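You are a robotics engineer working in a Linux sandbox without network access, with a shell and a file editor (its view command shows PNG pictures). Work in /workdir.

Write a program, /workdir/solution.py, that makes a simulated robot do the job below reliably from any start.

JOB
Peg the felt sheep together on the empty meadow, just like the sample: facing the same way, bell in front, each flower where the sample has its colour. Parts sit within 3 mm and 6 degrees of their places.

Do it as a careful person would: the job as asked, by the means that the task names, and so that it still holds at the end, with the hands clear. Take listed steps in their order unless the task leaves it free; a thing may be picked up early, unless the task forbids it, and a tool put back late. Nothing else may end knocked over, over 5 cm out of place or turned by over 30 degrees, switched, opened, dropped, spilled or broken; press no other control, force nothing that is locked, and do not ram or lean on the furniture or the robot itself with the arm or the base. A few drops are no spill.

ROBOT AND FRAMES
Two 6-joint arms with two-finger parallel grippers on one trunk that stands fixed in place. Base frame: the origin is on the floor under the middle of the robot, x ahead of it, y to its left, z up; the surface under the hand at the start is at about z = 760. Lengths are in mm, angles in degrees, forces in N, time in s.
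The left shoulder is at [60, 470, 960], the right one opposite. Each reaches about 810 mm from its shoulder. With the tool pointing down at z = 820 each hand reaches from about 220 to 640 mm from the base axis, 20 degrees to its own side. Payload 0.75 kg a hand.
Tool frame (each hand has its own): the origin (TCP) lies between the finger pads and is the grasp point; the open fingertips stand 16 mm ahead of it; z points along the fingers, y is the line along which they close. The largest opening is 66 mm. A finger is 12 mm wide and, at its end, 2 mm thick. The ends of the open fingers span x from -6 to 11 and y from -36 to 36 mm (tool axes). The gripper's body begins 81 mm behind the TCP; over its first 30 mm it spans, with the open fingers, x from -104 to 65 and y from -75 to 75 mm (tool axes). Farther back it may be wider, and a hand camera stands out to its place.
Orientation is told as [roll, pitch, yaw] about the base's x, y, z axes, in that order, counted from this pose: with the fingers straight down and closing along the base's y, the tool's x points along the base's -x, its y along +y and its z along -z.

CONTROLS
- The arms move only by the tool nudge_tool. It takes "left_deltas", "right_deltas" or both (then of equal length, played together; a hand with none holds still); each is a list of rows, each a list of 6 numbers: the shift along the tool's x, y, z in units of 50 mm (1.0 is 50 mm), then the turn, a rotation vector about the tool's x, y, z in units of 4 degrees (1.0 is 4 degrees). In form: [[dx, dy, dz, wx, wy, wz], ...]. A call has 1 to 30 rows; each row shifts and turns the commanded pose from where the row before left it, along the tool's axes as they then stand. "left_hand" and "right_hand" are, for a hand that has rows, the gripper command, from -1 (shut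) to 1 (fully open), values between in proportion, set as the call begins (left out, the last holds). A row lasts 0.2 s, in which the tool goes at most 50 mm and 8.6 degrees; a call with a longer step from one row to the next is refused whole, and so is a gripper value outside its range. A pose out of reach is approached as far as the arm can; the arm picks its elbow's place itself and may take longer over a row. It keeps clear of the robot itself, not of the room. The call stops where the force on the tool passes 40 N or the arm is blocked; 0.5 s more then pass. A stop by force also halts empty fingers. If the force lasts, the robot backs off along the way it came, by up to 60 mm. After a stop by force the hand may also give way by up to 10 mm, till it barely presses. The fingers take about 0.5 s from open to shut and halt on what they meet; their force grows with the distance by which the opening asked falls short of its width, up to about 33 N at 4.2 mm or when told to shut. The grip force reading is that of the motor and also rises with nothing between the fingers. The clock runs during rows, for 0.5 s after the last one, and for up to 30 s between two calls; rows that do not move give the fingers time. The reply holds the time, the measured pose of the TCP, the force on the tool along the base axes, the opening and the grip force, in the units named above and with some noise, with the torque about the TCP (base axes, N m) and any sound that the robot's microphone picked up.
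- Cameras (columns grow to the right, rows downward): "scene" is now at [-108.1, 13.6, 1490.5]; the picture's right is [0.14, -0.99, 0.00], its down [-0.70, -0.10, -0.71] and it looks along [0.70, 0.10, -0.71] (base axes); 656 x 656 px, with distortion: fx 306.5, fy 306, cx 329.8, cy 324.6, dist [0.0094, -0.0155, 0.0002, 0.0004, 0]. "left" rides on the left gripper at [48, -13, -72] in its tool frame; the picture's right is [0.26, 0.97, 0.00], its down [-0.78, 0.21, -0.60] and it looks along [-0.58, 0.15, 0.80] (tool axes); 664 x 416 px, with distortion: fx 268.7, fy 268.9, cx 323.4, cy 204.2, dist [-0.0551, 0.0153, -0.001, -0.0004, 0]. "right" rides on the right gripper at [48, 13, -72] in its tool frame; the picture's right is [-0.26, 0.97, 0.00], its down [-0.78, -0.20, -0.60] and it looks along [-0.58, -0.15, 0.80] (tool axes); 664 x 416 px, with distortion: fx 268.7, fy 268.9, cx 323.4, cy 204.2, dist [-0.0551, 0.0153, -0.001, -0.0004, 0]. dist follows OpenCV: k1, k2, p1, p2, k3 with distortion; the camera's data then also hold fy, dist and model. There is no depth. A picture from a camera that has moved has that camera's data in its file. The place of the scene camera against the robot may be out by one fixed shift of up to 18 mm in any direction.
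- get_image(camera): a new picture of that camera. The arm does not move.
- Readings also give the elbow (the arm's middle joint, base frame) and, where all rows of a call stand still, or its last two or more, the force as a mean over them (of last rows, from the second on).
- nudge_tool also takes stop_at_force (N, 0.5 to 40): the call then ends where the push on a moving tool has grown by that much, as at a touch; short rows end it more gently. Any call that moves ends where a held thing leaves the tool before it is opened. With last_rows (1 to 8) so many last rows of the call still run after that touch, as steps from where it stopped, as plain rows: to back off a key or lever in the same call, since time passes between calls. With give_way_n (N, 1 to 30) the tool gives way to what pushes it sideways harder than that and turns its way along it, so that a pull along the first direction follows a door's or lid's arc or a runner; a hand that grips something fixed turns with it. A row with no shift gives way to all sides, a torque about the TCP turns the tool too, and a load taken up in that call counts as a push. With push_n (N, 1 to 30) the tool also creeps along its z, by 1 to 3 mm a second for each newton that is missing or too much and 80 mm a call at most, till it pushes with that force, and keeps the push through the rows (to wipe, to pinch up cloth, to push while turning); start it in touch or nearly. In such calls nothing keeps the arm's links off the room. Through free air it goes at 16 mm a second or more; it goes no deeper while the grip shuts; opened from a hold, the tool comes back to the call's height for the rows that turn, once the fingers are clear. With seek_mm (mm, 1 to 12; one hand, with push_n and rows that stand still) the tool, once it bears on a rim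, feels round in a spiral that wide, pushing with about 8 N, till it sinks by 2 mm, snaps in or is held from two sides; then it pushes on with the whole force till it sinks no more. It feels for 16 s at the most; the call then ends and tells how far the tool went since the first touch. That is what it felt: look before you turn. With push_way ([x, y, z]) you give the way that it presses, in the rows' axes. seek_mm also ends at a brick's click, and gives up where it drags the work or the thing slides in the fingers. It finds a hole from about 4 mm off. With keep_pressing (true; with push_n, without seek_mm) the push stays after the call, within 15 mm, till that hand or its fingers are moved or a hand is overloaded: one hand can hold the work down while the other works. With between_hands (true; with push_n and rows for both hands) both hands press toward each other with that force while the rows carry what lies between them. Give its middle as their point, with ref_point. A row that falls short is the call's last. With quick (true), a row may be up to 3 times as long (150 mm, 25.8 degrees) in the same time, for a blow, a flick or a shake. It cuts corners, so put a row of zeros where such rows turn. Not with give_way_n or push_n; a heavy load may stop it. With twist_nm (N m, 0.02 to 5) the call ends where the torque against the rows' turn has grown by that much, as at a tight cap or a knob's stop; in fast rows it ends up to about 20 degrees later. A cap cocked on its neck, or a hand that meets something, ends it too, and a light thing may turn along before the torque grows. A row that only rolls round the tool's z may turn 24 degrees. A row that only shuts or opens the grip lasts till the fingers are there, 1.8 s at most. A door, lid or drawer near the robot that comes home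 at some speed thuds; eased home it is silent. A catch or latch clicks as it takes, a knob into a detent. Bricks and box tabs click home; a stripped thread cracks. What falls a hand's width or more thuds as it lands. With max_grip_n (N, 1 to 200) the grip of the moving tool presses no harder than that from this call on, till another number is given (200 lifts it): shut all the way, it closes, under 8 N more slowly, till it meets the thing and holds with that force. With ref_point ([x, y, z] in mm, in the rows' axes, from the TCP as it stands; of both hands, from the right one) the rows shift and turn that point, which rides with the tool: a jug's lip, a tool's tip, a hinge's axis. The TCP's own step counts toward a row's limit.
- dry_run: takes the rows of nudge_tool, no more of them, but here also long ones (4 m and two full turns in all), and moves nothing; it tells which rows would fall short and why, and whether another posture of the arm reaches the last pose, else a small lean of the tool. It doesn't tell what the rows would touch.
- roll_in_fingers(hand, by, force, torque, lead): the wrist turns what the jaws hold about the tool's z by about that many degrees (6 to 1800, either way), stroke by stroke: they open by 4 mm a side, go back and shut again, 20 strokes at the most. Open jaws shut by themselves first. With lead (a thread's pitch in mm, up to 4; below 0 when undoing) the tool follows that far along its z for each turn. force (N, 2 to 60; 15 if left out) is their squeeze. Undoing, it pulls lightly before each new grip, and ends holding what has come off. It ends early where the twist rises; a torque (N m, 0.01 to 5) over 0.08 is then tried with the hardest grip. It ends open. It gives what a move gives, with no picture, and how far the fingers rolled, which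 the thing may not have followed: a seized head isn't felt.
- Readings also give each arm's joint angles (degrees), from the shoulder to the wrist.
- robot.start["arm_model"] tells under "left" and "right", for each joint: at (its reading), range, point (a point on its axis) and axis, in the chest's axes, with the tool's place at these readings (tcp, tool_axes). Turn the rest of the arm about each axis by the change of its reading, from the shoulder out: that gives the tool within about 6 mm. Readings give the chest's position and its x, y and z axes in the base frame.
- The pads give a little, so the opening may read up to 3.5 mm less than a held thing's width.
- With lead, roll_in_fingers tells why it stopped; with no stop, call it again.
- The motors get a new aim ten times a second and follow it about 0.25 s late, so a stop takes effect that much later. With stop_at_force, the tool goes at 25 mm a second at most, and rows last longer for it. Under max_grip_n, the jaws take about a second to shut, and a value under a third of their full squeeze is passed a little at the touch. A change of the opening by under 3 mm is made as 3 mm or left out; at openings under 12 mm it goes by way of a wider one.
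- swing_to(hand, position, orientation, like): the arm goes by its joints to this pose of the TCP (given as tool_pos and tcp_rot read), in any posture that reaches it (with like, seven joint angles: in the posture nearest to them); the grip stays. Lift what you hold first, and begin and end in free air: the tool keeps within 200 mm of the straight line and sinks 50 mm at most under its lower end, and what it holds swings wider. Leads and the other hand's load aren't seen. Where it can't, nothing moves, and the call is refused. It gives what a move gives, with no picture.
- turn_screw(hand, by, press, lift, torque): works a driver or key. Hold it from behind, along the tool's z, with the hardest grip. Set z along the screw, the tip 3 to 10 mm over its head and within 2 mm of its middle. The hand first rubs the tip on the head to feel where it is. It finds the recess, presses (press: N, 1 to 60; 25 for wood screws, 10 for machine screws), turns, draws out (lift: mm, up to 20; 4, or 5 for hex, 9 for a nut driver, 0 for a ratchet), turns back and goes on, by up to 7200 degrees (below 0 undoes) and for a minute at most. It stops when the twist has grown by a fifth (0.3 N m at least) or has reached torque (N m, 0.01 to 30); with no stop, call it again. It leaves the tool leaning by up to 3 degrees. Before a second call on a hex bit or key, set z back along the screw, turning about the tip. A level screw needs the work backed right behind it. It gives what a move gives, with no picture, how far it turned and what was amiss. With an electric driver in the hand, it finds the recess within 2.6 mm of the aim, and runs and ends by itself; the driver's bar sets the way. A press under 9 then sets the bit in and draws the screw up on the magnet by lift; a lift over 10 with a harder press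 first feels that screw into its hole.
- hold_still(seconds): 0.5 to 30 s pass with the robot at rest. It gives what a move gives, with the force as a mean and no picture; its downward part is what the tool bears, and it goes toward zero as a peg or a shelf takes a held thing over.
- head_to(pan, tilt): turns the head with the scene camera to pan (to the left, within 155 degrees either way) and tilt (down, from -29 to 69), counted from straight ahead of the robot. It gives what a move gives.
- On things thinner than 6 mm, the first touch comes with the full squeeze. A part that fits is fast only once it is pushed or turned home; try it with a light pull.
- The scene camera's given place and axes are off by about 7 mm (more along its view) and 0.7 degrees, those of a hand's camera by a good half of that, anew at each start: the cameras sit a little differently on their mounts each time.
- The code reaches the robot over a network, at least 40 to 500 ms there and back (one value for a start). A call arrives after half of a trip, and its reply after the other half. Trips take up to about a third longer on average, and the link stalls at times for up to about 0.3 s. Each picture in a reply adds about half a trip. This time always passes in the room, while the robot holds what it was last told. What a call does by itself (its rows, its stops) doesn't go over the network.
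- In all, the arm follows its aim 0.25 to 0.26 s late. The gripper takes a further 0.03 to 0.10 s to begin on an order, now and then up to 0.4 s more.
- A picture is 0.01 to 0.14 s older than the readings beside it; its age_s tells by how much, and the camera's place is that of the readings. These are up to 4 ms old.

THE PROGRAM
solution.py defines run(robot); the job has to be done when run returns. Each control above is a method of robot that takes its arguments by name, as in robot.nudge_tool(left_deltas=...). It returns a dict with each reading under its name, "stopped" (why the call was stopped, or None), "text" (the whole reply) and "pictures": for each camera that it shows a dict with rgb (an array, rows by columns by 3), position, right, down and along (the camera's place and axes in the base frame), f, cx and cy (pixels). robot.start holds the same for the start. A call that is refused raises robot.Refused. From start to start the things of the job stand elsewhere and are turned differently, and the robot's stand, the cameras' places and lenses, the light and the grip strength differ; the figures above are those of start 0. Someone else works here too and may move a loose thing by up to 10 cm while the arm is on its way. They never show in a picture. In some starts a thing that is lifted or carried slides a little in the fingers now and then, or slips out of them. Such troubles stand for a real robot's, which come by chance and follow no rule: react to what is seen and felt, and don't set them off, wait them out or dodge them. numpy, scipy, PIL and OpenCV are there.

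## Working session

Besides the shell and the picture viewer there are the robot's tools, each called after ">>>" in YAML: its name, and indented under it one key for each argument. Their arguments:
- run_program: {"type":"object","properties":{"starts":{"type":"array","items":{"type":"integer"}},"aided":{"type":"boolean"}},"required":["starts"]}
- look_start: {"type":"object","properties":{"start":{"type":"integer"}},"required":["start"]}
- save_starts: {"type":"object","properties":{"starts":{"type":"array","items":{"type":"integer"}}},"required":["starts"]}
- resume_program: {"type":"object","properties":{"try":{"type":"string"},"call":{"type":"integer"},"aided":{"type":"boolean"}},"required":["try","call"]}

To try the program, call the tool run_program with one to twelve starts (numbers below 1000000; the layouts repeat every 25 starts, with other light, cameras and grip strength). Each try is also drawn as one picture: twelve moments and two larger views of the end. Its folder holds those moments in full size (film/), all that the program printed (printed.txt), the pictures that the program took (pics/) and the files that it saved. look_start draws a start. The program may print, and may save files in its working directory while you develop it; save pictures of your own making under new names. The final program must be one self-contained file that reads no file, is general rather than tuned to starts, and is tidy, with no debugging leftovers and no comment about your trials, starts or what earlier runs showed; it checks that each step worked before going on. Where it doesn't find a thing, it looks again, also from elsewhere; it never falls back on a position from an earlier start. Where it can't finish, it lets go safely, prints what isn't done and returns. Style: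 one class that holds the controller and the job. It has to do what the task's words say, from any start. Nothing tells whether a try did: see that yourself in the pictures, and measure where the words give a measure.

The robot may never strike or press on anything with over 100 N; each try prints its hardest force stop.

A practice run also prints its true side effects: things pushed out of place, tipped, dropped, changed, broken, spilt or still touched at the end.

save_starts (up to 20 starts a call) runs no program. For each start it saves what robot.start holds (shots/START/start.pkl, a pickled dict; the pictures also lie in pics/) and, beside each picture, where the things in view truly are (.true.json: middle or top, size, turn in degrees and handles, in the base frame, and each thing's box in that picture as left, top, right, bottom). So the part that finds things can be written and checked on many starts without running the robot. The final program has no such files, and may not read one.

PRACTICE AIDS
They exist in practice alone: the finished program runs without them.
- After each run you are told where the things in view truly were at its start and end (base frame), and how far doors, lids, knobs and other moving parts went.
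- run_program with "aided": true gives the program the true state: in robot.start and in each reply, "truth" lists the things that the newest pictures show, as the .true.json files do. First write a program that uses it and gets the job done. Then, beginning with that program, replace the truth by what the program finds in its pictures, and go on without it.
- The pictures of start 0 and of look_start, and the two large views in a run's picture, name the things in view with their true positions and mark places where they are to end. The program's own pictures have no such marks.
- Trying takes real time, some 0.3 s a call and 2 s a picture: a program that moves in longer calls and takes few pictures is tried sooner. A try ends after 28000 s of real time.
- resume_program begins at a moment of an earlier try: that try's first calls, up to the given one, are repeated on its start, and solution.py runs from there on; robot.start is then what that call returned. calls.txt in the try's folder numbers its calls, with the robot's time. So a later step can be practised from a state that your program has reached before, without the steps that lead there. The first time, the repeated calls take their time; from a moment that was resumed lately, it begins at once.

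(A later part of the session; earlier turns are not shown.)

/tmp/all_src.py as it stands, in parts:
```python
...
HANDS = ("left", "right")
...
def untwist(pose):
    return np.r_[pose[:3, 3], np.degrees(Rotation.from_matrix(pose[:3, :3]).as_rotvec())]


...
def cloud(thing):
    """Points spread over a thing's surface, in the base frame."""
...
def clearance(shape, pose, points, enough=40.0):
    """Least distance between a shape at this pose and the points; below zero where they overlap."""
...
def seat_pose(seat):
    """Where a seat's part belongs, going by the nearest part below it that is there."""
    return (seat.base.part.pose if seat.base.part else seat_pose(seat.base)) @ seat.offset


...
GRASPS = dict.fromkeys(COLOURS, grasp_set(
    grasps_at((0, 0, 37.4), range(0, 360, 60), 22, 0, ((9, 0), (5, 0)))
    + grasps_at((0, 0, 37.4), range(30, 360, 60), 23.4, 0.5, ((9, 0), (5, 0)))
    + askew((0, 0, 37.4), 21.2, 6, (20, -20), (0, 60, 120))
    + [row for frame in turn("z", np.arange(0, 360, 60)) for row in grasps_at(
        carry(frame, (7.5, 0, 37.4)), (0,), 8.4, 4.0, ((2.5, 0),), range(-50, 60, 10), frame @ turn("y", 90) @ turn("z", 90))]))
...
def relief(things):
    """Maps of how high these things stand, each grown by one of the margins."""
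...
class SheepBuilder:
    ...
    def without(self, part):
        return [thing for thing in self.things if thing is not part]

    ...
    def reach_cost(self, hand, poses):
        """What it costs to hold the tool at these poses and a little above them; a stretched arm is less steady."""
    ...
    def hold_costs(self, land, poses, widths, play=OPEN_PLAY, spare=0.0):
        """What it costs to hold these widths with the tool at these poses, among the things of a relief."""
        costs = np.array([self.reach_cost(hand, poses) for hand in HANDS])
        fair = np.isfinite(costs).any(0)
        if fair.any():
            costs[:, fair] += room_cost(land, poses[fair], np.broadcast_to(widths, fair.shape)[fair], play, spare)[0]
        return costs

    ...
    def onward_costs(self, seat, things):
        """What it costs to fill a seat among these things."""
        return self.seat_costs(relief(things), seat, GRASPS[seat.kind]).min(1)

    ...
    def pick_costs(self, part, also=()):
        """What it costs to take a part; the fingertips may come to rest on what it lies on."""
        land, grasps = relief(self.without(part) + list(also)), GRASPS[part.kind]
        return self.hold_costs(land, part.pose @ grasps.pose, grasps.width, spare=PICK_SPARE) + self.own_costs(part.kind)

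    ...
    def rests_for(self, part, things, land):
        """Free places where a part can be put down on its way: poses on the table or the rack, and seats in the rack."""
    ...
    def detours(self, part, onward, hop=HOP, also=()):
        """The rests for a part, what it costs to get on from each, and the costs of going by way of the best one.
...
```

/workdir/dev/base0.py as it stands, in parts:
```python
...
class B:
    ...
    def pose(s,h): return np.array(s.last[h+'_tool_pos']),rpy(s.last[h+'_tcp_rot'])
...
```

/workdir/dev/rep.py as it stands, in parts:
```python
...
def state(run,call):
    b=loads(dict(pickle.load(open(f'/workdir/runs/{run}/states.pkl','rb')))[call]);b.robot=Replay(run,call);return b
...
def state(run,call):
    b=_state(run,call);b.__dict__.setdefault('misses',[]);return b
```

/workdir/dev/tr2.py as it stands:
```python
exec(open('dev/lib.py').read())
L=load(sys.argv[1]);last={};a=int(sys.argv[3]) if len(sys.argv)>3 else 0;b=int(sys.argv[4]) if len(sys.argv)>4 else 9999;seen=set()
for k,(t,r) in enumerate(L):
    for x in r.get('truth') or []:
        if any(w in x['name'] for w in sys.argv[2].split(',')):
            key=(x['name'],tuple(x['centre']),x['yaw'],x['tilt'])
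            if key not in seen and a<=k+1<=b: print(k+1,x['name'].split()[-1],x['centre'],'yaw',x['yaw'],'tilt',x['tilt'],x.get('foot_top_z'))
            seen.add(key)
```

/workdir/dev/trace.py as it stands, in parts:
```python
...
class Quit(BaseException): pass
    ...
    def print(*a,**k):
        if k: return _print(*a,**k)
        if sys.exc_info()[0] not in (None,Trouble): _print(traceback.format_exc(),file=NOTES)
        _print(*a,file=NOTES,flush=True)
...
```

```bash
cd /workdir && ls runs | tail -14; ls runs/027_*37* ; cat dev/ep.py; cat dev/n1.py; cat dev/mk.sh; cat dev/lib.py; python3 dev/ep.py 026 027
```

```text
026_start6
026_start9
027_start27
027_start30
027_start31
027_start34
027_start36
027_start37
027_start40
027_start43
027_start44
027_start45
027_start46
027_start48
calls.txt
extra.pkl
film
film.png
log.pkl
notes.txt
pics
printed.txt
solution.py
states.pkl
import re,glob,sys
for f in sorted(sum((glob.glob(f'/workdir/runs/{p}*/notes.txt') for p in sys.argv[1:]),[])):
    T=open(f).read()
    for m in re.finditer(r'c(\d+)\]  pick ear (\w+) lean (\S+) w (\S+) cost (\S+) (rest)? ?(\[.*?\])\n(.*?)(?=\[t\d+ c\d+\] (?:SEAT|LETGO| pick)|\Z)',T,re.S):
        b=m[8];g=re.search(r'grip (\S+)',b);h=re.search(r'hold (\[.*?\])',b);e=re.findall(r'edge (\[.*?\])',b.split('grip')[0]);t=re.search(r'TROUBLE (.*?) @',b);a=re.search(r'onward.*again ear r (\S+) upset (\w+) tilt (\d+) (\[.*?\])',b,re.S)
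        sq=lambda s:re.sub(r'\s+',' ',s)
        print(f.split('/')[-2][:3],f.split('start')[1].split('/')[0],'c'+m[1],m[2][0],m[3],'w',m[4],'e',sq(e[-1]) if e else '','g',g and g[1],'h',h and sq(h[1]),('lay '+a[3]+sq(a[4])) if a else '', 'S%d'%b.count('SINK'),t[1][4:30] if t else '','MOVED'*('moved' in b))
import sys,re,glob
for f in sorted(glob.glob(f'/workdir/runs/{sys.argv[1]}*/notes.txt')):
    out=[];rub=0
    for l in open(f):
        if 'SEAT' in l: m=re.match(r'\[t(\d+) c(\d+)\] SEAT (\w+)',l);out.append(f'\n  c{m[2]} {m[3]}' if out and ('!' in out[-1] or 'STOCK' in out[-1]) else f'| c{m[2]} {m[3]}')
        elif 'TROUBLE' in l: out.append('!'+l[8:].strip()[:70])
        elif ' pick ' in l: m=re.search(r'pick (\w+) (\w+) lean (\S+) w \S+ cost (\S+) (rest)?',l);out.append(f'{m[2][0].upper()}{m[3]}'+(f'~{m[1]}' if m[5] else ''))
        elif 'SINK' in l: out.append('r')
        elif 'INSPECT' in l: out.append('I:'+l.split('INSPECT')[1].split()[0])
        elif 'DONE' in l: out.append(re.sub(r'\s+',' ',l[l.index('['):l.index(']')+1]))
        elif 'TROUBLE' in l: out.append('!'+l[8:].strip()[:70])
        elif 'moved' in l: out.append('MOVED')
        elif 'STOCK' in l: out.append(l[l.index('STOCK'):].strip().replace("'",''))
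        elif 'END' in l or 'QUIT' in l or 'Error' in l or 'finished' in l or 'not done' in l: out.append(l.strip()[:150])
    print(f.split('/')[-2],' '.join(out).replace('r r','rr').replace('r r','rr'))
#!/bin/bash
cd /workdir; cat src/*.py dev/logger.py $1 > solution.py; python3 -c "import ast;ast.parse(open('solution.py').read())"
import sys,pickle,glob,json,time
import numpy as np,cv2
from PIL import Image
np.set_printoptions(precision=2,suppress=True,linewidth=180)
_src=''.join(open(_f).read() for _f in sorted(glob.glob('/workdir/src/*.py')))
open('/tmp/all_src.py','w').write(_src); exec(compile(_src,'/tmp/all_src.py','exec'))
sys.path.insert(0,'/workdir/dev')
from mont import sheet
def load(run): return pickle.load(open(f'/workdir/runs/{run}/log.pkl','rb'))
class Lazy(dict):
    def __init__(s,p,f): super().__init__(p);s.f=f
    def __missing__(s,k): return np.array(Image.open(s.f))[...,:3]
def shots(run):
    """(tag, camera, picture, last reading)"""
    out=[];last=None;L=load(run)
    F=sorted(glob.glob(f'/workdir/runs/{run}/pics/*.png'),key=lambda f:int(f.split('/')[-1].split('_')[0]));F=F[3:] if F[2].split('/')[-1][:3]==F[0].split('/')[-1][:3] else F
    for t,r in L:
        if t.startswith('pic'):
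            (h,p),=r['pictures'].items(); out.append((t[4:],h,Lazy(p,F[len(out)]),last))
        elif 'left_tool_pos' in r: last=r
    return out
def draw(view,things,others=(),zoom=4,size=None,centre=None,label='',search=2.5,flip=True):
    lines=[outline(view,t,list(things)+list(others)+list(getattr(view,'fingers',()))) for t in things]
    allp=np.concatenate([l.pixels for l in lines]+[np.zeros((0,2))])
    if not len(allp): allp=np.array([view.size/2])
    c=(allp.min(0)+allp.max(0))/2 if centre is None else np.array(centre)
    if size is None: size=np.ptp(allp,axis=0)+30
    size=np.broadcast_to(size,2)
    o=c-size/2
    M=np.array([[zoom,0,-o[0]*zoom],[0,zoom,-o[1]*zoom]])
    im=cv2.warpAffine(np.clip(view.rgb,0,255),M,tuple(int(x) for x in size*zoom),flags=cv2.INTER_CUBIC)
    im=(255*(np.clip(im,0,255)/255)**0.75).astype(np.uint8)
    for l in lines:
        if not len(l.pixels): continue
        off,w=find_edges(view,l,search)
        for p,n,d,k in zip(l.pixels,l.normals,off,w):
            a=((p-o)*zoom*8).astype(int);b=((p+n*d-o)*zoom*8).astype(int)
            if k>0.2: cv2.line(im,tuple(a),tuple(b),(255,255,0),1,cv2.LINE_AA,3)
            cv2.circle(im,tuple(a),8,(0,255,255) if k>0.2 else (255,0,0),-1,cv2.LINE_AA,3)
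    if flip: im=im[::-1,::-1].copy()
    cv2.putText(im,label,(3,14),0,0.45,(255,255,255),3);cv2.putText(im,label,(3,14),0,0.45,(0,0,160),1)
    return im
def flat_pts(view,px):
    return cv2.undistortPointsIter(np.asarray(px,float).reshape(-1,1,2),view.lens,view.dist,None,None,(3,20,1e-6)).reshape(-1,2)
def hull_dist(local,pts):
    p=local[:,:2]/local[:,2:]
    r=p[cv2.convexHull((p*1000).astype(np.float32),returnPoints=False)[:,0]]
    s=np.roll(r,-1,0)-r; n=s[:,::-1]*[1,-1]/norm(s)[:,None]
    return (pts@n.T-np.sum(r*n,1)).max(1)
class Light:
    """stand-in for piece() that skips the hull planes"""
    def __enter__(s):
        g=globals(); s.old=g['piece']; g['piece']=lambda points,*a,**k:Record(points=np.array(points,float),centre=0)
    def __exit__(s,*a): globals()['piece']=s.old
def shape_fit(build,par,sig,views,searches=(6,3,2),verbose=True):
    """build(dict)->list over views of (camera pose,[things],[others]); par: dict name->value(s); sig: dict name->sigma"""
    names=list(sig); sizes=[np.size(par[k]) for k in names]
    x0=np.concatenate([np.ravel(par[k]) for k in names]).astype(float); s0=np.concatenate([np.broadcast_to(np.ravel(sig[k]),n) for k,n in zip(names,sizes)]).astype(float)
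    def unpack(x):
        d=dict(par);i=0
        for k,n in zip(names,sizes): d[k]=x[i:i+n].reshape(np.shape(par[k])) if np.ndim(par[k]) else x[i]; i+=n
        return d
    x=x0.copy()
    for search in searches:
        obs=[]
        for vi,(v,(cam,things,others)) in enumerate(zip(views,build(unpack(x)))):
            v.pose=cam
            for ti,t in enumerate(things):
                l=outline(v,t,list(things)+list(others))
                if not len(l.points): continue
                off,w=find_edges(v,l,search); P=flat_pts(v,l.pixels+l.normals*off[:,None])
                for k in set(l.owner):
                    m=(l.owner==k)&(w>0.2)
                    if m.any(): obs.append((vi,ti,k,P[m],np.sqrt(w[m]*t.shape[k].trust)))
        def res(x,split=False):
            with Light(): B=build(unpack(x))
            ic=[inv(b[0]) for b in B]
            r=[hull_dist(carry(ic[vi]@B[vi][1][ti].pose,B[vi][1][ti].shape[k].points),P)*views[vi].lens[0,0]*w for vi,ti,k,P,w in obs]
            return r if split else np.concatenate(r)
        for it in range(4):
            r=res(x); J=np.stack([(res(x+np.eye(len(x))[i]*0.02)-r)/0.02 for i in range(len(x))],1)
            w=1/(1+(r/max(0.7,search/3/(it+1)))**2)
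            N=J.T@(J*w[:,None])+np.diag(s0**-2)
            x=x-np.linalg.solve(N,J.T@(w*r)+(x-x0)/s0**2)
        r=res(x)
        if verbose: print('search',search,'n',len(r),'mad',np.median(np.abs(r)).round(3),'out',(np.abs(r)>1.3).mean().round(3))
    d=unpack(x); B=build(d)
    for v,b in zip(views,B): v.pose=b[0]
    d['_sd']=unpack(np.sqrt(np.diag(np.linalg.inv(N)))); d['_res']=[(o[:3],q) for o,q in zip(obs,res(x,True))]
    return d,B
def show(d,keys):
    for k in keys: print(' ',k,np.round(d[k],2),'+-',np.round(d['_sd'][k],2))
NOMINAL={'left':twist([48.5,-13,-72.2,-31.2,-24,72.4]),'right':twist([48.5,12.8,-72.8,-25.7,-33.4,100.8])}
def start_of(n): return pickle.load(open(f'/workdir/shots/{n}/start.pkl','rb'))
def truth_of(n): return json.load(open(f'/workdir/shots/{n}/pics/000_scene.true.json'))['things']
exec(open('/workdir/dev/logger.py').read())
def builder5():
    b=SheepBuilder(Record(start=start_of(5))); cal5(b); return b
def views_of(run,b=None,tags=None):
    b=b or builder5(); out=[]
    for t,h,p,r in shots(run):
        if h=='scene' or (tags and t not in tags): continue
        b.note(r); b.robot.get_image=lambda camera:{'pictures':{h:p}}
        v=b.look(h); v.tag=t; out.append(v)
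    return out
def tile(v,point,mm=70,px=270,label=''):
    c=project(v,np.array([point],float))[0]; s=mm*268/norm(np.array(point)-v.pose[:3,3]); z=px/s
    up=project(v,np.array([point])+[0,0,5.])[0]-c; ang=np.degrees(np.arctan2(up[0],-up[1]))
    M=cv2.getRotationMatrix2D(tuple(c),ang,z); M[:,2]+=px/2-c
    im=cv2.warpAffine(np.clip(v.rgb,0,255),M,(px,px),flags=cv2.INTER_CUBIC)
    im=(255*(np.clip(im,0,255)/255)**0.7).astype(np.uint8); cv2.putText(im,label,(3,14),0,0.45,(255,255,255),3);cv2.putText(im,label,(3,14),0,0.45,(0,0,160),1)
    return im,M
def over(v,things,point=None,mm=70,px=270,label='',others=(),search=2.5):
    if point is None: point=carry(things[0].pose,np.mean([p.centre for p in things[0].shape[:2]],0))
    im,M=tile(v,point,mm,px,label)
    for t in things:
        l=outline(v,t,list(things)+list(others)+list(getattr(v,'fingers',())))
        if not len(l.pixels): continue
        off,w=find_edges(v,l,search)
        for p,n,d,k in zip(l.pixels,l.normals,off,w):
            a=((M@np.r_[p,1])*8).astype(int);b=((M@np.r_[p+n*d,1])*8).astype(int)
            if k>0.2: cv2.line(im,tuple(a),tuple(b),(255,255,0),1,cv2.LINE_AA,3)
            cv2.circle(im,tuple(a),8,(0,255,255) if k>0.2 else (255,0,0),-1,cv2.LINE_AA,3)
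    return im
def snaps(run,want=lambda tag,index:True):
    S=shots(run);out=[]
    def th(d): t=place(d['shape'],d['pose'],floor=d['floor']);t.kind=d['kind'];return t
    for e in pickle.load(open(f'/workdir/runs/{run}/extra.pkl','rb')):
        tag,vs,things,others,point=e;V=[]
        if not want(tag,vs[0]['index']): continue
        for d in vs:
            v=make_view(S[d['index']][2],d['pose']);v.fingers=[th(f) for f in d['fingers']];v.index=d['index'];V.append(v)
        out.append(Record(tag=tag,views=V,things=[th(t) for t in things],others=[th(t) for t in others],point=point))
    return out
def snapsheet(S,out='v_a.png',cols=6,mm=70,px=270,raw=False):
    sheet([tile(v,s.point,mm,px,f'{v.index} {s.tag}')[0] if raw else over(v,s.things,s.point,mm,px,f'{v.index} {s.tag}',s.others) for s in S for v in s.views],out,cols)
def replay(run):
    """builder, scene views, hand views of a logged run"""
    L=load(run);st=dict(start_of(5));first=[r for t,r in L if 'left_tool_pos' in r][0]
    b=SheepBuilder(Record(start=st));S=[];V=[]
    for k,(t,h,p,r) in enumerate(shots(run)):
        if h=='scene': S.append(make_view(p,given_camera(p)));continue
        b.note(r);b.robot.get_image=lambda camera:{'pictures':{h:p}};v=b.look(h);v.index=k;V.append(v)
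    return b,S,V
026 15 c33 r 65/41 w 16.3 e [0.7 0.3 0.1] g 15.0 h [-1. 0.3 -0.2 -7.7 0.9 -3.9]  S0  
026 19 c574 l 20/15 w 15.6 e [-0.2 0.7 1.9] g 15.0 h [-1. -0. 0.4 -1. -3.9 1.3] lay 30[ 0.5 0.5 -0.4 0.9 -0.3 0.6] S0  
026 19 c594 l 50/24 w 15.6 e [ 0. -0.2 0.5] g 15.0 h [ 0.7 0.1 1.4 -2.1 2.9 -1.7]  S1  
026 19 c631 l 38/21 w 31.3 e [ 0.8 -0.1 2.3] g 31.0 h [-0.6 -0.2 -0.2 -2. -3.2 -4.6] lay 32[ 2.2 -3.2 0.3 2.9 -0.2 -4.9] S0  
026 19 c651 l 0/32 w 15.6 e [ 0.7 -1. 0.3] g 15.0 h [-0.6 -0.1 0. -0.4 0. -1. ]  S0 place of the ear part is n 
026 2 c590 r 30/9 w 15.6 e [-0.4 0.4 1.9] g 14.8 h [ 0.7 0.2 -0.1 -0.1 0.6 0.6] lay 31[ 1. 1.5 -0.1 13.4 19.1 -0.1] S0  
026 2 c609 l 60/30 w 16.3 e [-0.2 0.2 -1.5] g 15.2 h [-0.4 -0.3 -0. 5.3 0.7 2.1]  S0 left arm cannot reach 
026 5 c581 l 17/40 w 15.6 e [1.2 0.1 0.4] g 14.1 h [-1.6 -0.1 1.1 -3.3 -2.1 -0.3]  S2  
026 5 c638 l 40/16 w 15.6 e [-0.2 0.4 0.3] g 15.0 h [ 0.2 -0.2 0.3 -0.3 1.1 0. ]  S1  
026 6 c659 l 55/27 w 15.6 e [-0.3 -0.5 0.4] g 14.9 h [ 0. -0. -0. 0. -0. 0.]  S2  
026 6 c717 l 60/28 w 16.3 e [ 0.2 -0.7 0.8] g 14.9 h [ 0. -0. 0. 0. -0. 0.] lay 29[ 3.8 -5.7 -0.3 2.9 7.6 7. ] S0  
026 6 c743 l 5/24 w 15.6 e [0.2 0.1 0.9] g 14.9 h [-0. 0. 0. 0. -0. 0.]  S2  
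026 6 c791 l 45/47 w 15.6 e [ 0.6 -1.5 1.2] g 14.6 h [ 0. -0. 0. -0. -0. 0.]  S1 left arm cannot reach 
027 27 c527 r 30/14 w 15.6 e [-0.7 0.3 -0. ] g 14.8 h [-0.3 0.1 -0.6 0.5 -1. 0.5] lay 32[ 1.3 2. 0.5 1.4 -1.1 1. ] S0  
027 27 c551 l 60/31 w 15.6 e [ 0.4 -0.3 0.6] g 14.8 h [ 0.3 -0.1 0.7 -2.3 1. -1. ]  S1  
027 27 c587 r 35/17 w 15.6 e [-0.1 -0.1 0.5] g 14.8 h [ 0.4 0.2 0.2 -0.4 -0.3 -0.2]  S1  
027 27 c627 l 50/53 w 15.6 e [ 0.7 -0.6 2.1] g 15.0 h [-0.7 -0.2 0. 2.8 5.3 -0.5]  S1  
027 30 c521 l 20/49 w 15.6 e [ 0.7 -0.4 1.4] g 14.8 h [-0.3 0.1 0.2 0.2 4. 0.6]  S1 ear part sits badly in the 
027 30 c588 r 10/40 w 15.6 e [ 1.5 -0.2 0.8] g 14.8 h [-1.4 0.2 0.3 0.3 -0.2 0.3]  S1 ear part sits badly in the 
027 30 c656 r 15/47 w 15.6 e [1. 1.1 2.3] g 14.8 h [-3.8 -1. 6. 3.1 -6.7 -0.3]  S1  
027 30 c689 l 35/12 w 15.6 e [ 0.6 -0.9 1.5] g 14.8 h [-1.1 -0.2 0.6 -0.6 -1.9 0.3]  S1  
027 31 c590 l 60/32 w 15.6 e [0.2 0.1 0.6] g 15.2 h [ 0.4 -0.1 0.5 -0.5 1.5 1.9]  S1  
027 31 c630 l 60/30 w 16.3 e [-0.1 -1. -0.9] g 14.8 h [-1.3 -0.3 -0.1 -6.9 0.4 0.4] lay 47[ 1.7 2.3 4.9 -12.2 -15.9 -0.3] S0  
027 31 c653 r 40/28 w 15.6 e [-1.6 1.9 3.7] g 13.3 h [-1.8 0.2 0.6 -0.9 1.9 3. ]  S1  
027 31 c697 l 50/53 w 15.6 e [ 0.5 -0.4 2.4] g 14.8 h [-0. -0. -0.4 -2.7 2.5 1. ]  S2  
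027 34 c558 l 55/26 w 15.6 e [ 1. -0.4 2.4] g 14.9 h [-0.1 0. 0.4 0.9 -0.6 -1. ]  S1 left arm was stopped: out  
027 34 c641 l 50/24 w 15.6 e [ 0.3 -0.8 1.2] g 14.9 h [-0.4 -0. 1.1 -2. 3.3 -2.3]  S1  
027 36 c585 l 60/35 w 15.6 e [ 0.3 -1. 2.1] g 15.0 h [ 1.1 -0. 0.8 0.7 1.4 -0.5] lay 27[-1.5 -0.3 5. -1.3 -3.8 -1.9] S0  
027 36 c609 r 60/36 w 15.6 e [0.7 0. 0.4] g 15.0 h [-0.4 0.1 0.3 0.6 3.2 0.9]  S1  
027 36 c647 r 51/33 w 31.3 e [1. 0.6 2.3] g 31.5 h [-4.2 0.3 7.2 -1.8 0.6 -3.9] lay 32[-6.4 1.3 0.1 0.5 1.9 -3.5] S0  
027 36 c670 r 30/13 w 15.6 e [ 0.6 -0.1 0.7] g 15.0 h [-0.3 0.3 -0.6 -0.4 -2.1 0.7] lay 29[ 0.2 -0.2 -0.2 3.2 -7.2 -0.9] S0  
027 36 c690 l 15/22 w 15.6 e [ 0.2 -1.1 3.5] g 14.7 h [-1.1 -0.2 1.3 -3.9 -3.2 2.3]  S1  
027 37 c564 r 22/10 w 15.6 e [-1. -0.1 -2.2] g 14.5 h [ 0. 0.3 0.2 -1.6 -0.5 -0.5] lay 31[ 1.5 0.3 0.2 -0.4 -0.1 0.5] S0  
027 37 c586 r 41/10 w 16.6 e [1.2 0.4 1. ] g 16.2 h [ 0. -0.2 0.5 -6.1 5.6 10.6] lay 32[ 5.9 -1.5 0.7 -2.4 1.6 25.6] S0  
027 37 c605 r 31/3 w 15.6 e [ 0.2 -0.5 0.2] g 7.8 h None  S0 fingers missed the ear par 
027 37 c650 l 56/43 w 31.3 e [ 0.4 -0.1 2.1] g 30.2 h [-1.9 0.1 -0.1 0.1 10. -4.3]  S0 ear part slipped out of th 
027 37 c696 r 50/21 w 29.0 e [0.1 0.8 2.2] g 28.7 h [ 0.2 0.3 0.9 -2.3 4.7 1.2] lay 28[-1. -3. -0.9 4.1 -3.4 1.3] S0  
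027 40 c36 r 65/42 w 16.3 e [-0.3 0.8 0.8] g 15.5 h [-0.4 0.2 0.1 -1.5 0.3 -0.7]  S0  
027 40 c569 r 35/13 w 15.6 e [-1.1 0.7 1.8] g 14.9 h [ 0.1 0. 0.1 0.2 -0.3 0.4]  S2  
027 40 c618 r 15/47 w 16.3 e [ 0.3 -0.5 2.2] g 14.6 h [ -6.5 -0.7 5.7 0.9 -7.8 -10.5]  S3  
027 43 c583 l 35/32 w 15.6 e  g None h None  S0 ear part is not where it s 
027 43 c612 l 50/21 w 15.6 e [-0.4 0.4 0.2] g 9.6 h None  S0 fingers missed the ear par 
027 43 c650 l 65/7 w 29.0 e [ 1.1 -1.1 0.7] g 28.9 h [-0.2 -0.1 -0.5 -0.6 -1.9 1.9]  S1  
027 44 c573 l 20/15 w 15.6 e [ 1.1 -0.2 1.9] g 14.7 h [-0.5 -0.1 0.4 -1.2 -3.5 1.7] lay 30[ 0.6 -0.2 -0.2 0.6 -0.1 0.5] S0  
027 44 c596 l 50/24 w 15.6 e [-0.7 1. -0.3] g 15.0 h [-0.1 -0.2 1.1 -1.3 0.1 -2. ]  S1 ear part sits badly in the 
027 44 c722 l 50/18 w 16.3 e [ 1.1 -0.3 1.1] g 15.4 h [-0.7 -0.3 0.5 2.6 0.6 1.2]  S1  
027 44 c764 l 40/19 w 31.3 e [ 1.5 -0.4 2.1] g 31.0 h [-0. -0.2 0.5 1.8 -0.9 -0.9] lay 32[ 0.9 -0.2 0.4 2.2 -0.5 -0.2] S0  
027 44 c785 l 0/32 w 15.6 e [0.6 0.2 1.1] g 15.0 h [-0.7 0. 0.6 0. 2.3 0.2]  S1  
027 44 c822 l 40/45 w 15.6 e [ 0.1 -0.3 0.9] g 15.0 h [-3.7 0.6 7.1 -2.1 -3.2 0.9]  S1  
027 45 c537 r 10/22 w 15.6 e [0.6 0.6 0.2] g 15.0 h [-0.4 0.5 0.6 1.1 0.4 0.4] lay 31[ 2.7 1.4 0.3 13.3 -17.8 -2. ] S0  
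027 45 c559 r 25/12 w 15.6 e [0.2 0. 1.1] g 15.0 h [-0.1 0.2 1.2 3.7 2.2 1. ] lay 53[ 0.2 0.1 4. 17.8 -24.8 -1.7] S0  
027 45 c579 l 75/47 w 15.6 e [0.9 0. 2.4] g 15.0 h [ 0. -0.1 0.9 -0.8 -1.3 -2.2] lay 176[ 10. -1.7 16.6 128. -98.6 -40.1] S0  
027 45 c602 r 46/7 w 31.3 e [ 0.1 0.3 -0.1] g 30.9 h [-1.3 -0.1 -1.7 -8.6 1. 0.8] lay 29[ 1.4 2.7 -0.3 -3.4 2. 0.6] S0  
027 45 c625 r 14/40 w 15.6 e [2. 0.7 2.8] g 14.6 h [-0. -0.1 1.5 0.2 -3.7 8.6]  S3  
027 46 c544 l 20/14 w 15.6 e [-0.8 0.7 -1.2] g 15.0 h [-0.1 -0.3 1. -0.6 0.5 -0.4]  S1  
027 46 c579 r 30/28 w 29.0 e [0.7 1.8 3.9] g 28.7 h [-0.2 0.3 -1.4 -2.8 1. -2.8]  S1  
027 46 c620 l 45/15 w 16.3 e [ 0.1 -0.5 -1.1] g 14.8 h [ 0. -0.4 -0.1 -9.2 2. -1.9] lay 33[ 1.4 0.7 1. 19.3 12.9 -0.1] S0  
027 46 c642 l 15/22 w 15.6 e [-0.4 0.7 -0.7] g 10.9 h None  S0 fingers missed the ear par 
027 48 c721 l 54/29 w 31.3 e [ 0. -1.1 2.9] g 31.0 h [-0.3 0.1 0.5 -0.6 -8.9 0.2] lay 33[ 1.3 -1. 0.7 0.7 1.6 -0.5] S0  
027 48 c745 l 50/23 w 15.6 e [ 1.8 0. -0.1] g 14.9 h [-0.4 0. 1. -3.1 4. -2.3]  S1  
027 48 c779 l 51/37 w 31.3 e [ 0.2 -0.1 2.7] g 27.6 h None  S0 fingers missed the ear par 
027 48 c890 l 51/39 w 31.3 e [ 0.6 -1.1 2.5] g 31.3 h [ 2.3 -0.2 0.9 1.3 -0.7 -4. ] lay 30[-1.4 -0.6 -0.1 -4.7 -0.7 2.4] S0  
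027 48 c916 l 0/30 w 15.6 e [ 0.9 -1.5 0.9] g 15.2 h [-1.8 -0. -0.7 -2.7 1.7 6.4]  S1  
027 48 c953 l 35/37 w 15.6 e [ 1.3 -0.9 2. ] g 14.9 h [-0.5 -0.1 -0.2 -5.3 7.5 -4. ]  S1  
```

```bash
cd /workdir && for r in 34 43 45 46 37; do echo == $r; grep -n "SEAT ear\|in reach\|STOCK" runs/027_start$r/notes.txt | cut -c1-150 | head -14; done; cat dev/rp1.py; cat dev/pf.py | head -40
```

```text
== 34
5:[t133 c40] STOCK ............... [('tuft', np.float64(0.47))] missing []
251:[t1272 c558] SEAT ear 12 try 1
280:[t1524 c641] STOCK ############... [] missing []
281:[t1524 c641] SEAT ear 12 try 2
299:[t1598 c676] SEAT ear 13 try 1
300:TROUBLE no ear part is in reach @ _run_module_as_main _run_code <module> advance
301:no ear part is in reach; looking again
305:[t1699 c703] STOCK #############.. [('tuft', np.float64(0.5))] missing []
306:[t1699 c703] SEAT ear 13 try 4
307:TROUBLE no ear part is in reach @ _run_module_as_main _run_code <module> advance
308:no ear part is in reach; looking again
312:[t1789 c728] STOCK #############.. [] missing []
== 43
1:[t95 c32] STOCK ............... [('leg', np.float64(0.48)), ('leg', np.float64(0.42)), ('leg', np.float64(0.42))] missing []
262:[t1389 c583] SEAT ear 12 try 1
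270:[t1493 c612] STOCK ############... [] missing []
271:[t1493 c612] SEAT ear 12 try 2
286:[t1655 c650] STOCK ############... [('ear', np.float64(0.49))] missing []
287:[t1655 c650] SEAT ear 12 try 3
304:[t1764 c684] SEAT ear 13 try 1
306:TROUBLE no ear part is in reach @ _run_module_as_main _run_code <module> advance
307:no ear part is in reach; looking again
311:[t1882 c711] STOCK #############.. [] missing []
312:[t1882 c711] SEAT ear 13 try 4
314:TROUBLE no ear part is in reach @ _run_module_as_main _run_code <module> advance
315:no ear part is in reach; looking again
319:[t1986 c735] STOCK #############.. [] missing []
== 45
1:[t96 c34] STOCK ............... [('tuft', np.float64(0.47))] missing []
250:[t1129 c537] SEAT ear 12 try 1
261:[t1214 c559] SEAT ear 12 try 2
272:[t1283 c579] SEAT ear 12 try 3
284:[t1368 c602] SEAT ear 12 try 4
296:[t1456 c625] SEAT ear 12 try 5
327:[t1582 c686] SEAT ear 13 try 1
329:TROUBLE no ear part is in reach @ _run_module_as_main _run_code <module> advance
330:no ear part is in reach; looking again
334:[t1684 c709] STOCK #############.. [] missing []
== 46
1:[t100 c33] STOCK ............... [('leg', np.float64(0.49)), ('leg', np.float64(0.46)), ('leg', np.float64(0.42))] missing []
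248:[t1248 c544] SEAT ear 12 try 1
266:[t1360 c579] SEAT ear 12 try 2
287:[t1450 c620] SEAT ear 13 try 1
298:[t1530 c642] SEAT ear 13 try 2
310:[t1669 c678] STOCK #############.. [] missing []
311:[t1669 c678] SEAT ear 13 try 3
313:TROUBLE no ear part is in reach @ _run_module_as_main _run_code <module> advance
314:no ear part is in reach; looking again
318:[t1781 c702] STOCK #############.. [] missing []
== 37
3:[t127 c39] STOCK ............... [('leg', np.float64(0.5)), ('leg', np.float64(0.45)), ('leg', np.float64(0.49)), ('tuft', np.float64(0.49))] missin
183:[t1044 c429] STOCK #########...... [('tuft', np.float64(0.47))] missing []
250:[t1360 c564] SEAT ear 12 try 1
261:[t1442 c586] SEAT ear 12 try 2
272:[t1500 c605] SEAT ear 12 try 3
285:[t1651 c650] STOCK ############... [('tuft', np.float64(0.43))] missing []
286:[t1651 c650] SEAT ear 12 try 4
305:[t1822 c696] STOCK ############... [('tuft', np.float64(0.48)), ('ear', np.float64(0.39))] missing []
306:[t1822 c696] SEAT ear 12 try 5
exec(open('/workdir/dev/rep.py').read())
run,call=sys.argv[1],int(sys.argv[2])
b=state(run,call)
old=SheepBuilder.straight
def st(b,hand,goal,*a,**k):
    s=b.strain(hand,goal,4)
    print('straight',b.robot.k,hand,'q',b.joints_for(hand,goal).round(1),'strain',np.round(s,2),'off',b.arms[hand].offsets.round(1))
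    if not np.isfinite(s): print('range',b.arms[hand].range.T, 'pos',goal[:3,3],'lean',angle_between(goal[:3,2],np.array(DOWN)))
    return old(b,hand,goal,*a,**k)
SheepBuilder.straight=st
seat=b.next_seat() if len(sys.argv)<4 else b.seats[int(sys.argv[3])]
try: b.advance(seat)
except Exception as e: print(repr(e))
import sys
ARGS=sys.argv[1:];sys.argv=sys.argv[:1];__name__='x'
exec(open('/workdir/dev/pl.py').read())
rng=np.random.default_rng(int(ARGS[0]))
for kind in ARGS[1:]:
  for tilt in KINDS[kind].fallen+([KINDS[kind].usual[0]] if kind=='ear' else []):
    for rep in range(2):
        n=rng.integers(25);b=from_truth(n)
        seat=[s for s in b.seats if s.kind==kind][-1 if kind!='tuft' else rng.integers(2)]
        for s in b.seats[:b.seats.index(seat)]: fill(b,s,[p for p in b.loose if p.kind==s.kind][0])
        part=[p for p in b.loose if p.kind==kind][0];part.floor=-np.inf
        pts=np.concatenate([cloud(t) for t in b.without(part)])
        for _ in range(500):
            spot=mouth(seat)+np.r_[rng.normal(size=2)*60,0];lv=b.level_at(spot);P=resting(kind,[tilt],spot,lv,7);part.pose=P[rng.integers(len(P))]
            if clearance(part.shape,shift(z=1)@part.pose,pts)>0: break
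        part.upset=bool(part.pose[2,2]<.7);txt=f'{kind} {tilt} n{n} at {part.pose[:3,3].round()} lv {lv}: ';t0=time.time()
        on=b.onward_costs(seat,b.things)
        b.loose=[p for p in b.loose if p.kind!=kind or p is part]
        for _ in range(6):
            seat.tries+=1;w=b.choose_way(seat,on)
            txt+=f' {w.hand[0].upper()}{lean(part.pose@w.pose):.0f}w{w.width:.0f}:{w.cost:.1f}'
            if not np.isfinite(w.cost): break
            arm=b.arms[w.hand];arm.holds=part;part.in_hand=inv(w.pose)@twist(rng.normal(size=6)*[.7,.3,.7,2,3,2]);part.width=w.width;b.loose.remove(part)
            then=b.held_way(w.hand,seat,on,w.detours);arm.holds=None;b.loose.append(part)
            if not np.isfinite(then.cost): txt+=' NOWHERE';break
            if then.rest.seat is seat: txt+=' OK';break
            part.pose=then.rest.pose
            if not then.rest.steady: part.pose=resting(kind,[KINDS[kind].usual[0]],carry(part.pose,KINDS[kind].middle),TABLE,1)[round(heading(part.pose[:2,0]))%360];txt+='tip'
            part.upset=bool(part.pose[2,2]<.7)
            txt+=('^' if then.rest.seat else '~')+f'{angle_between(part.pose[:3,2],np.array(UP)):.0f}'
        print(txt,f'{time.time()-t0:.0f}s',flush=True)
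```

```bash
cd /workdir && cat > dev/w1.py <<'EOF'
exec(open('/workdir/dev/rep.py').read())
for run,call in (('027_start34',676),('027_start43',684),('027_start45',686),('027_start46',678)):
    b=state(run,call);seat=b.seats[13]
    on=b.onward_costs(seat,b.things)
    G=GRASPS['ear']
    print(run,'onward finite',np.isfinite(on).sum(1),on.min(1),'head',untwist(seat.base.part.pose).round(),'seat',untwist(seat_pose(seat)).round())
    for p in b.loose:
        if p.kind=='ear':
            pk=b.pick_costs(p);print(' ear',untwist(p.pose).round(),p.upset,'pick finite',np.isfinite(pk).sum(1),pk.min(1))
            rc=np.array([b.reach_cost(h,p.pose@G.pose) for h in HANDS]);print('  reach finite',np.isfinite(rc).sum(1))
            d=b.detours(p,on);print('  rests',len(d.rests),'values finite',np.isfinite(d.values).sum(),d.values.min(),'costs finite',np.isfinite(d.costs).sum(1),(pk+d.costs).min())
            near=sorted([(round(clearance(t.shape,t.pose,cloud(p),100),1),getattr(t,'kind','?')) for t in b.without(p)])[:3];print('  near',near)
EOF
python3 dev/w1.py
```

```text
027_start34 onward finite [100  36] [1.1  3.52] head [ 612.    2.  865.    0.    0. -125.] seat [597.  -3. 888.   0.  -0.  55.]
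 ear [741. 177. 762. -29.  -5. -14.] False pick finite [0 0] [inf inf]
  reach finite [0 0]
  rests 480 values finite 480 7.070505380716483 costs finite [1260 1187] inf
  near [(np.float64(58.3), 'tuft'), (100, '?'), (100, '?')]
027_start43 onward finite [399  56] [0.38 3.7 ] head [ 508.   67.  865.    0.   -0. -103.] seat [ 515.   52.  888.    0.   -0. -103.]
 ear [ 251.   88.  779.  -33. -176.   -1.] True pick finite [40  7] [1.81 4.88]
  reach finite [256  15]
  rests 1056 values finite 935 3.8053619903309825 costs finite [2041 2041] inf
  near [(np.float64(9.7), '?'), (100, '?'), (100, '?')]
027_start45 onward finite [  1 225] [12.43  0.86] head [ 544. -130.  865.    0.   -0.   45.] seat [ 560. -128.  888.    0.    0. -135.]
 ear [ 344. -112.  779.  161.   74.   -4.] True pick finite [ 5 81] [3.41 0.91]
  reach finite [113 387]
  rests 1040 values finite 914 4.923623325852107 costs finite [2041 2041] inf
  near [(np.float64(25.0), '?'), (np.float64(32.2), 'tuft'), (100, '?')]
027_start46 onward finite [51 18] [2.73 2.57] head [ 604.  -92.  865.    0.   -0. -144.] seat [587. -92. 888.  -0.  -0.  36.]
 ear [ 555.  118.  780. -152.   95.   -2.] True pick finite [76  0] [1.46  inf]
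  reach finite [234   0]
  rests 1056 values finite 945 9.419567629938381 costs finite [2041 2041] inf
  near [(np.float64(51.5), '?'), (100, '?'), (100, '?')]
```

```bash
cd /workdir && cat > dev/w2.py <<'EOF'
exec(open('/workdir/dev/rep.py').read())
run,call='027_start46',678
b=state(run,call);seat=b.seats[13]
on=b.onward_costs(seat,b.things);G=GRASPS['ear']
p=[p for p in b.loose if p.kind=='ear'][0]
things=b.without(p);land=relief(things);rests=b.rests_for(p,things,land)
import collections
fin=collections.defaultdict(lambda:np.zeros(len(G.width),bool))
for r in rests:
    key=(tuple(r.pose[2,:3].round(2)),r.steady,bool(r.seat))
    fin[key]|=np.isfinite(b.hold_costs(land,r.pose@G.pose,G.width)).any(0)
fin['pick']=np.isfinite(b.pick_costs(p)).any(0)
fin['seat']=np.isfinite(on).any(0)
K=list(fin)
for k in K: print(k,[int((fin[k]&fin[j]).sum()) for j in K])
for k in K:
    m=fin[k]&(G.width==15.6)
    z=G.pose[m][:,:3,2];a=np.degrees(np.arctan2(z[:,1],-z[:,2])).round();print(k,np.unique(a))
EOF
python3 dev/w2.py; python3 dev/tr2.py 027_start45 ear 560 720 | tail -20
```

```text
((np.float64(-0.19), np.float64(-0.48), np.float64(0.86)), True, False) [666, 198, 0, 0, 0, 304, 231, 261, 125, 0, 0]
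((np.float64(0.19), np.float64(-0.48), np.float64(0.86)), True, False) [198, 668, 0, 0, 0, 306, 233, 262, 125, 0, 0]
((np.float64(-0.96), np.float64(0.0), np.float64(0.29)), True, False) [0, 0, 121, 0, 0, 0, 0, 24, 8, 0, 13]
((np.float64(0.96), np.float64(0.0), np.float64(0.29)), True, False) [0, 0, 0, 122, 0, 0, 0, 24, 8, 0, 0]
((np.float64(-0.0), np.float64(0.0), np.float64(-1.0)), True, False) [0, 0, 0, 0, 48, 0, 0, 0, 0, 24, 0]
((np.float64(0.0), np.float64(-0.91), np.float64(0.42)), False, False) [304, 306, 0, 0, 0, 695, 580, 167, 59, 0, 0]
((np.float64(0.0), np.float64(-0.98), np.float64(0.17)), False, False) [231, 233, 0, 0, 0, 580, 642, 52, 36, 0, 0]
((np.float64(0.0), np.float64(0.34), np.float64(0.94)), False, False) [261, 262, 24, 24, 0, 167, 52, 836, 233, 0, 69]
((np.float64(0.0), np.float64(-0.0), np.float64(1.0)), True, True) [125, 125, 8, 8, 0, 59, 36, 233, 264, 0, 11]
pick [0, 0, 0, 0, 24, 0, 0, 0, 0, 76, 0]
seat [0, 0, 13, 0, 0, 0, 0, 69, 11, 0, 69]
((np.float64(-0.19), np.float64(-0.48), np.float64(0.86)), True, False) [-22. -20. -17. -15. -12. -10.  -7.  -5.  -2.  -0.   3.   5.   9.  10.  14.  15.  19.  20.  24.  25.  29.  30.  34.  35.  39.  40.  44.  45.  49.  50.  54.  55.  59.  60.  64.
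  65.  69.  70.  74.  75.  79.  80.]
((np.float64(0.19), np.float64(-0.48), np.float64(0.86)), True, False) [-22. -20. -17. -15. -12. -10.  -7.  -5.  -2.  -0.   3.   5.   9.  10.  14.  15.  19.  20.  24.  25.  29.  30.  34.  35.  39.  40.  44.  45.  49.  50.  54.  55.  59.  60.  64.
  65.  69.  70.  74.  75.  79.  80.]
((np.float64(-0.96), np.float64(0.0), np.float64(0.29)), True, False) []
((np.float64(0.96), np.float64(0.0), np.float64(0.29)), True, False) []
((np.float64(-0.0), np.float64(0.0), np.float64(-1.0)), True, False) [-175. -170. -165. -160.  160.  165.  170.  175.]
((np.float64(0.0), np.float64(-0.91), np.float64(0.42)), False, False) [ 10.  14.  15.  19.  20.  24.  25.  29.  30.  34.  35.  39.  40.  44.  45.  49.  50.  54.  55.  59.  60.  64.  65.  69.  70.  74.  75.  79.  80.  84.  85.  88.  90.  93.  95.
 100. 105. 110. 115. 120.]
((np.float64(0.0), np.float64(-0.98), np.float64(0.17)), False, False) [ 25.  29.  30.  34.  35.  39.  40.  44.  45.  49.  50.  54.  55.  59.  60.  64.  65.  69.  70.  74.  75.  79.  80.  84.  85.  88.  90.  93.  95. 100. 105. 110. 115. 120. 125.
 130. 135.]
((np.float64(0.0), np.float64(0.34), np.float64(0.94)), False, False) [-75. -70. -65. -60. -55. -50. -45. -40. -37. -35. -32. -30. -27. -25. -22. -20. -17. -15. -12. -10.  -7.  -5.  -2.  -0.   3.   5.   9.  10.  14.  15.  19.  20.  24.  25.  29.
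  30.  34.  35.]
((np.float64(0.0), np.float64(-0.0), np.float64(1.0)), True, True) [-60. -55. -50. -45. -40. -35. -30. -25. -20. -15. -10.  -5.  -0.   5.  10.  15.  20.  25.  30.  35.  40.  45.  50.  55.  60.]
pick [-175. -170. -165. -160. -155. -150. -145. -140. -135.]
seat [-65. -60. -55.]
642 ear [535.0, -100.0, 928.0] yaw 47.0 tilt 1 [918.0, 938.0]
643 ear [539.0, -102.0, 903.0] yaw 47.0 tilt 1 [893.0, 913.0]
644 ear [539.0, -102.0, 904.0] yaw 47.0 tilt 1 [893.0, 914.0]
648 ear [538.0, -102.0, 909.0] yaw 46.0 tilt 4 [898.0, 920.0]
653 ear [539.0, -103.0, 907.0] yaw 46.0 tilt 4 [896.0, 917.0]
654 ear [540.0, -103.0, 902.0] yaw 46.0 tilt 0 [892.0, 912.0]
657 ear [541.0, -103.0, 909.0] yaw 46.0 tilt 0 [899.0, 919.0]
658 ear [539.0, -102.0, 912.0] yaw 45.0 tilt 3 [902.0, 923.0]
660 ear [539.0, -102.0, 913.0] yaw 45.0 tilt 3 [902.0, 923.0]
663 ear [540.0, -105.0, 912.0] yaw 45.0 tilt 1 [902.0, 922.0]
664 ear [539.0, -103.0, 908.0] yaw 45.0 tilt 1 [898.0, 918.0]
665 ear [542.0, -103.0, 900.0] yaw 45.0 tilt 9 [888.0, 912.0]
668 ear [542.0, -103.0, 907.0] yaw 45.0 tilt 9 [895.0, 920.0]
669 ear [542.0, -105.0, 911.0] yaw 44.0 tilt 3 [900.0, 921.0]
674 ear [542.0, -104.0, 909.0] yaw 44.0 tilt 3 [899.0, 920.0]
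675 ear [542.0, -104.0, 897.0] yaw 44.0 tilt 1 [887.0, 907.0]
678 ear [541.0, -103.0, 895.0] yaw 44.0 tilt 6 [884.0, 907.0]
679 ear [542.0, -103.0, 895.0] yaw 44.0 tilt 6 [884.0, 907.0]
680 ear [542.0, -102.0, 895.0] yaw 44.0 tilt 6 [884.0, 907.0]
681 ear [542.0, -103.0, 895.0] yaw 44.0 tilt 9 [883.0, 907.0]
```

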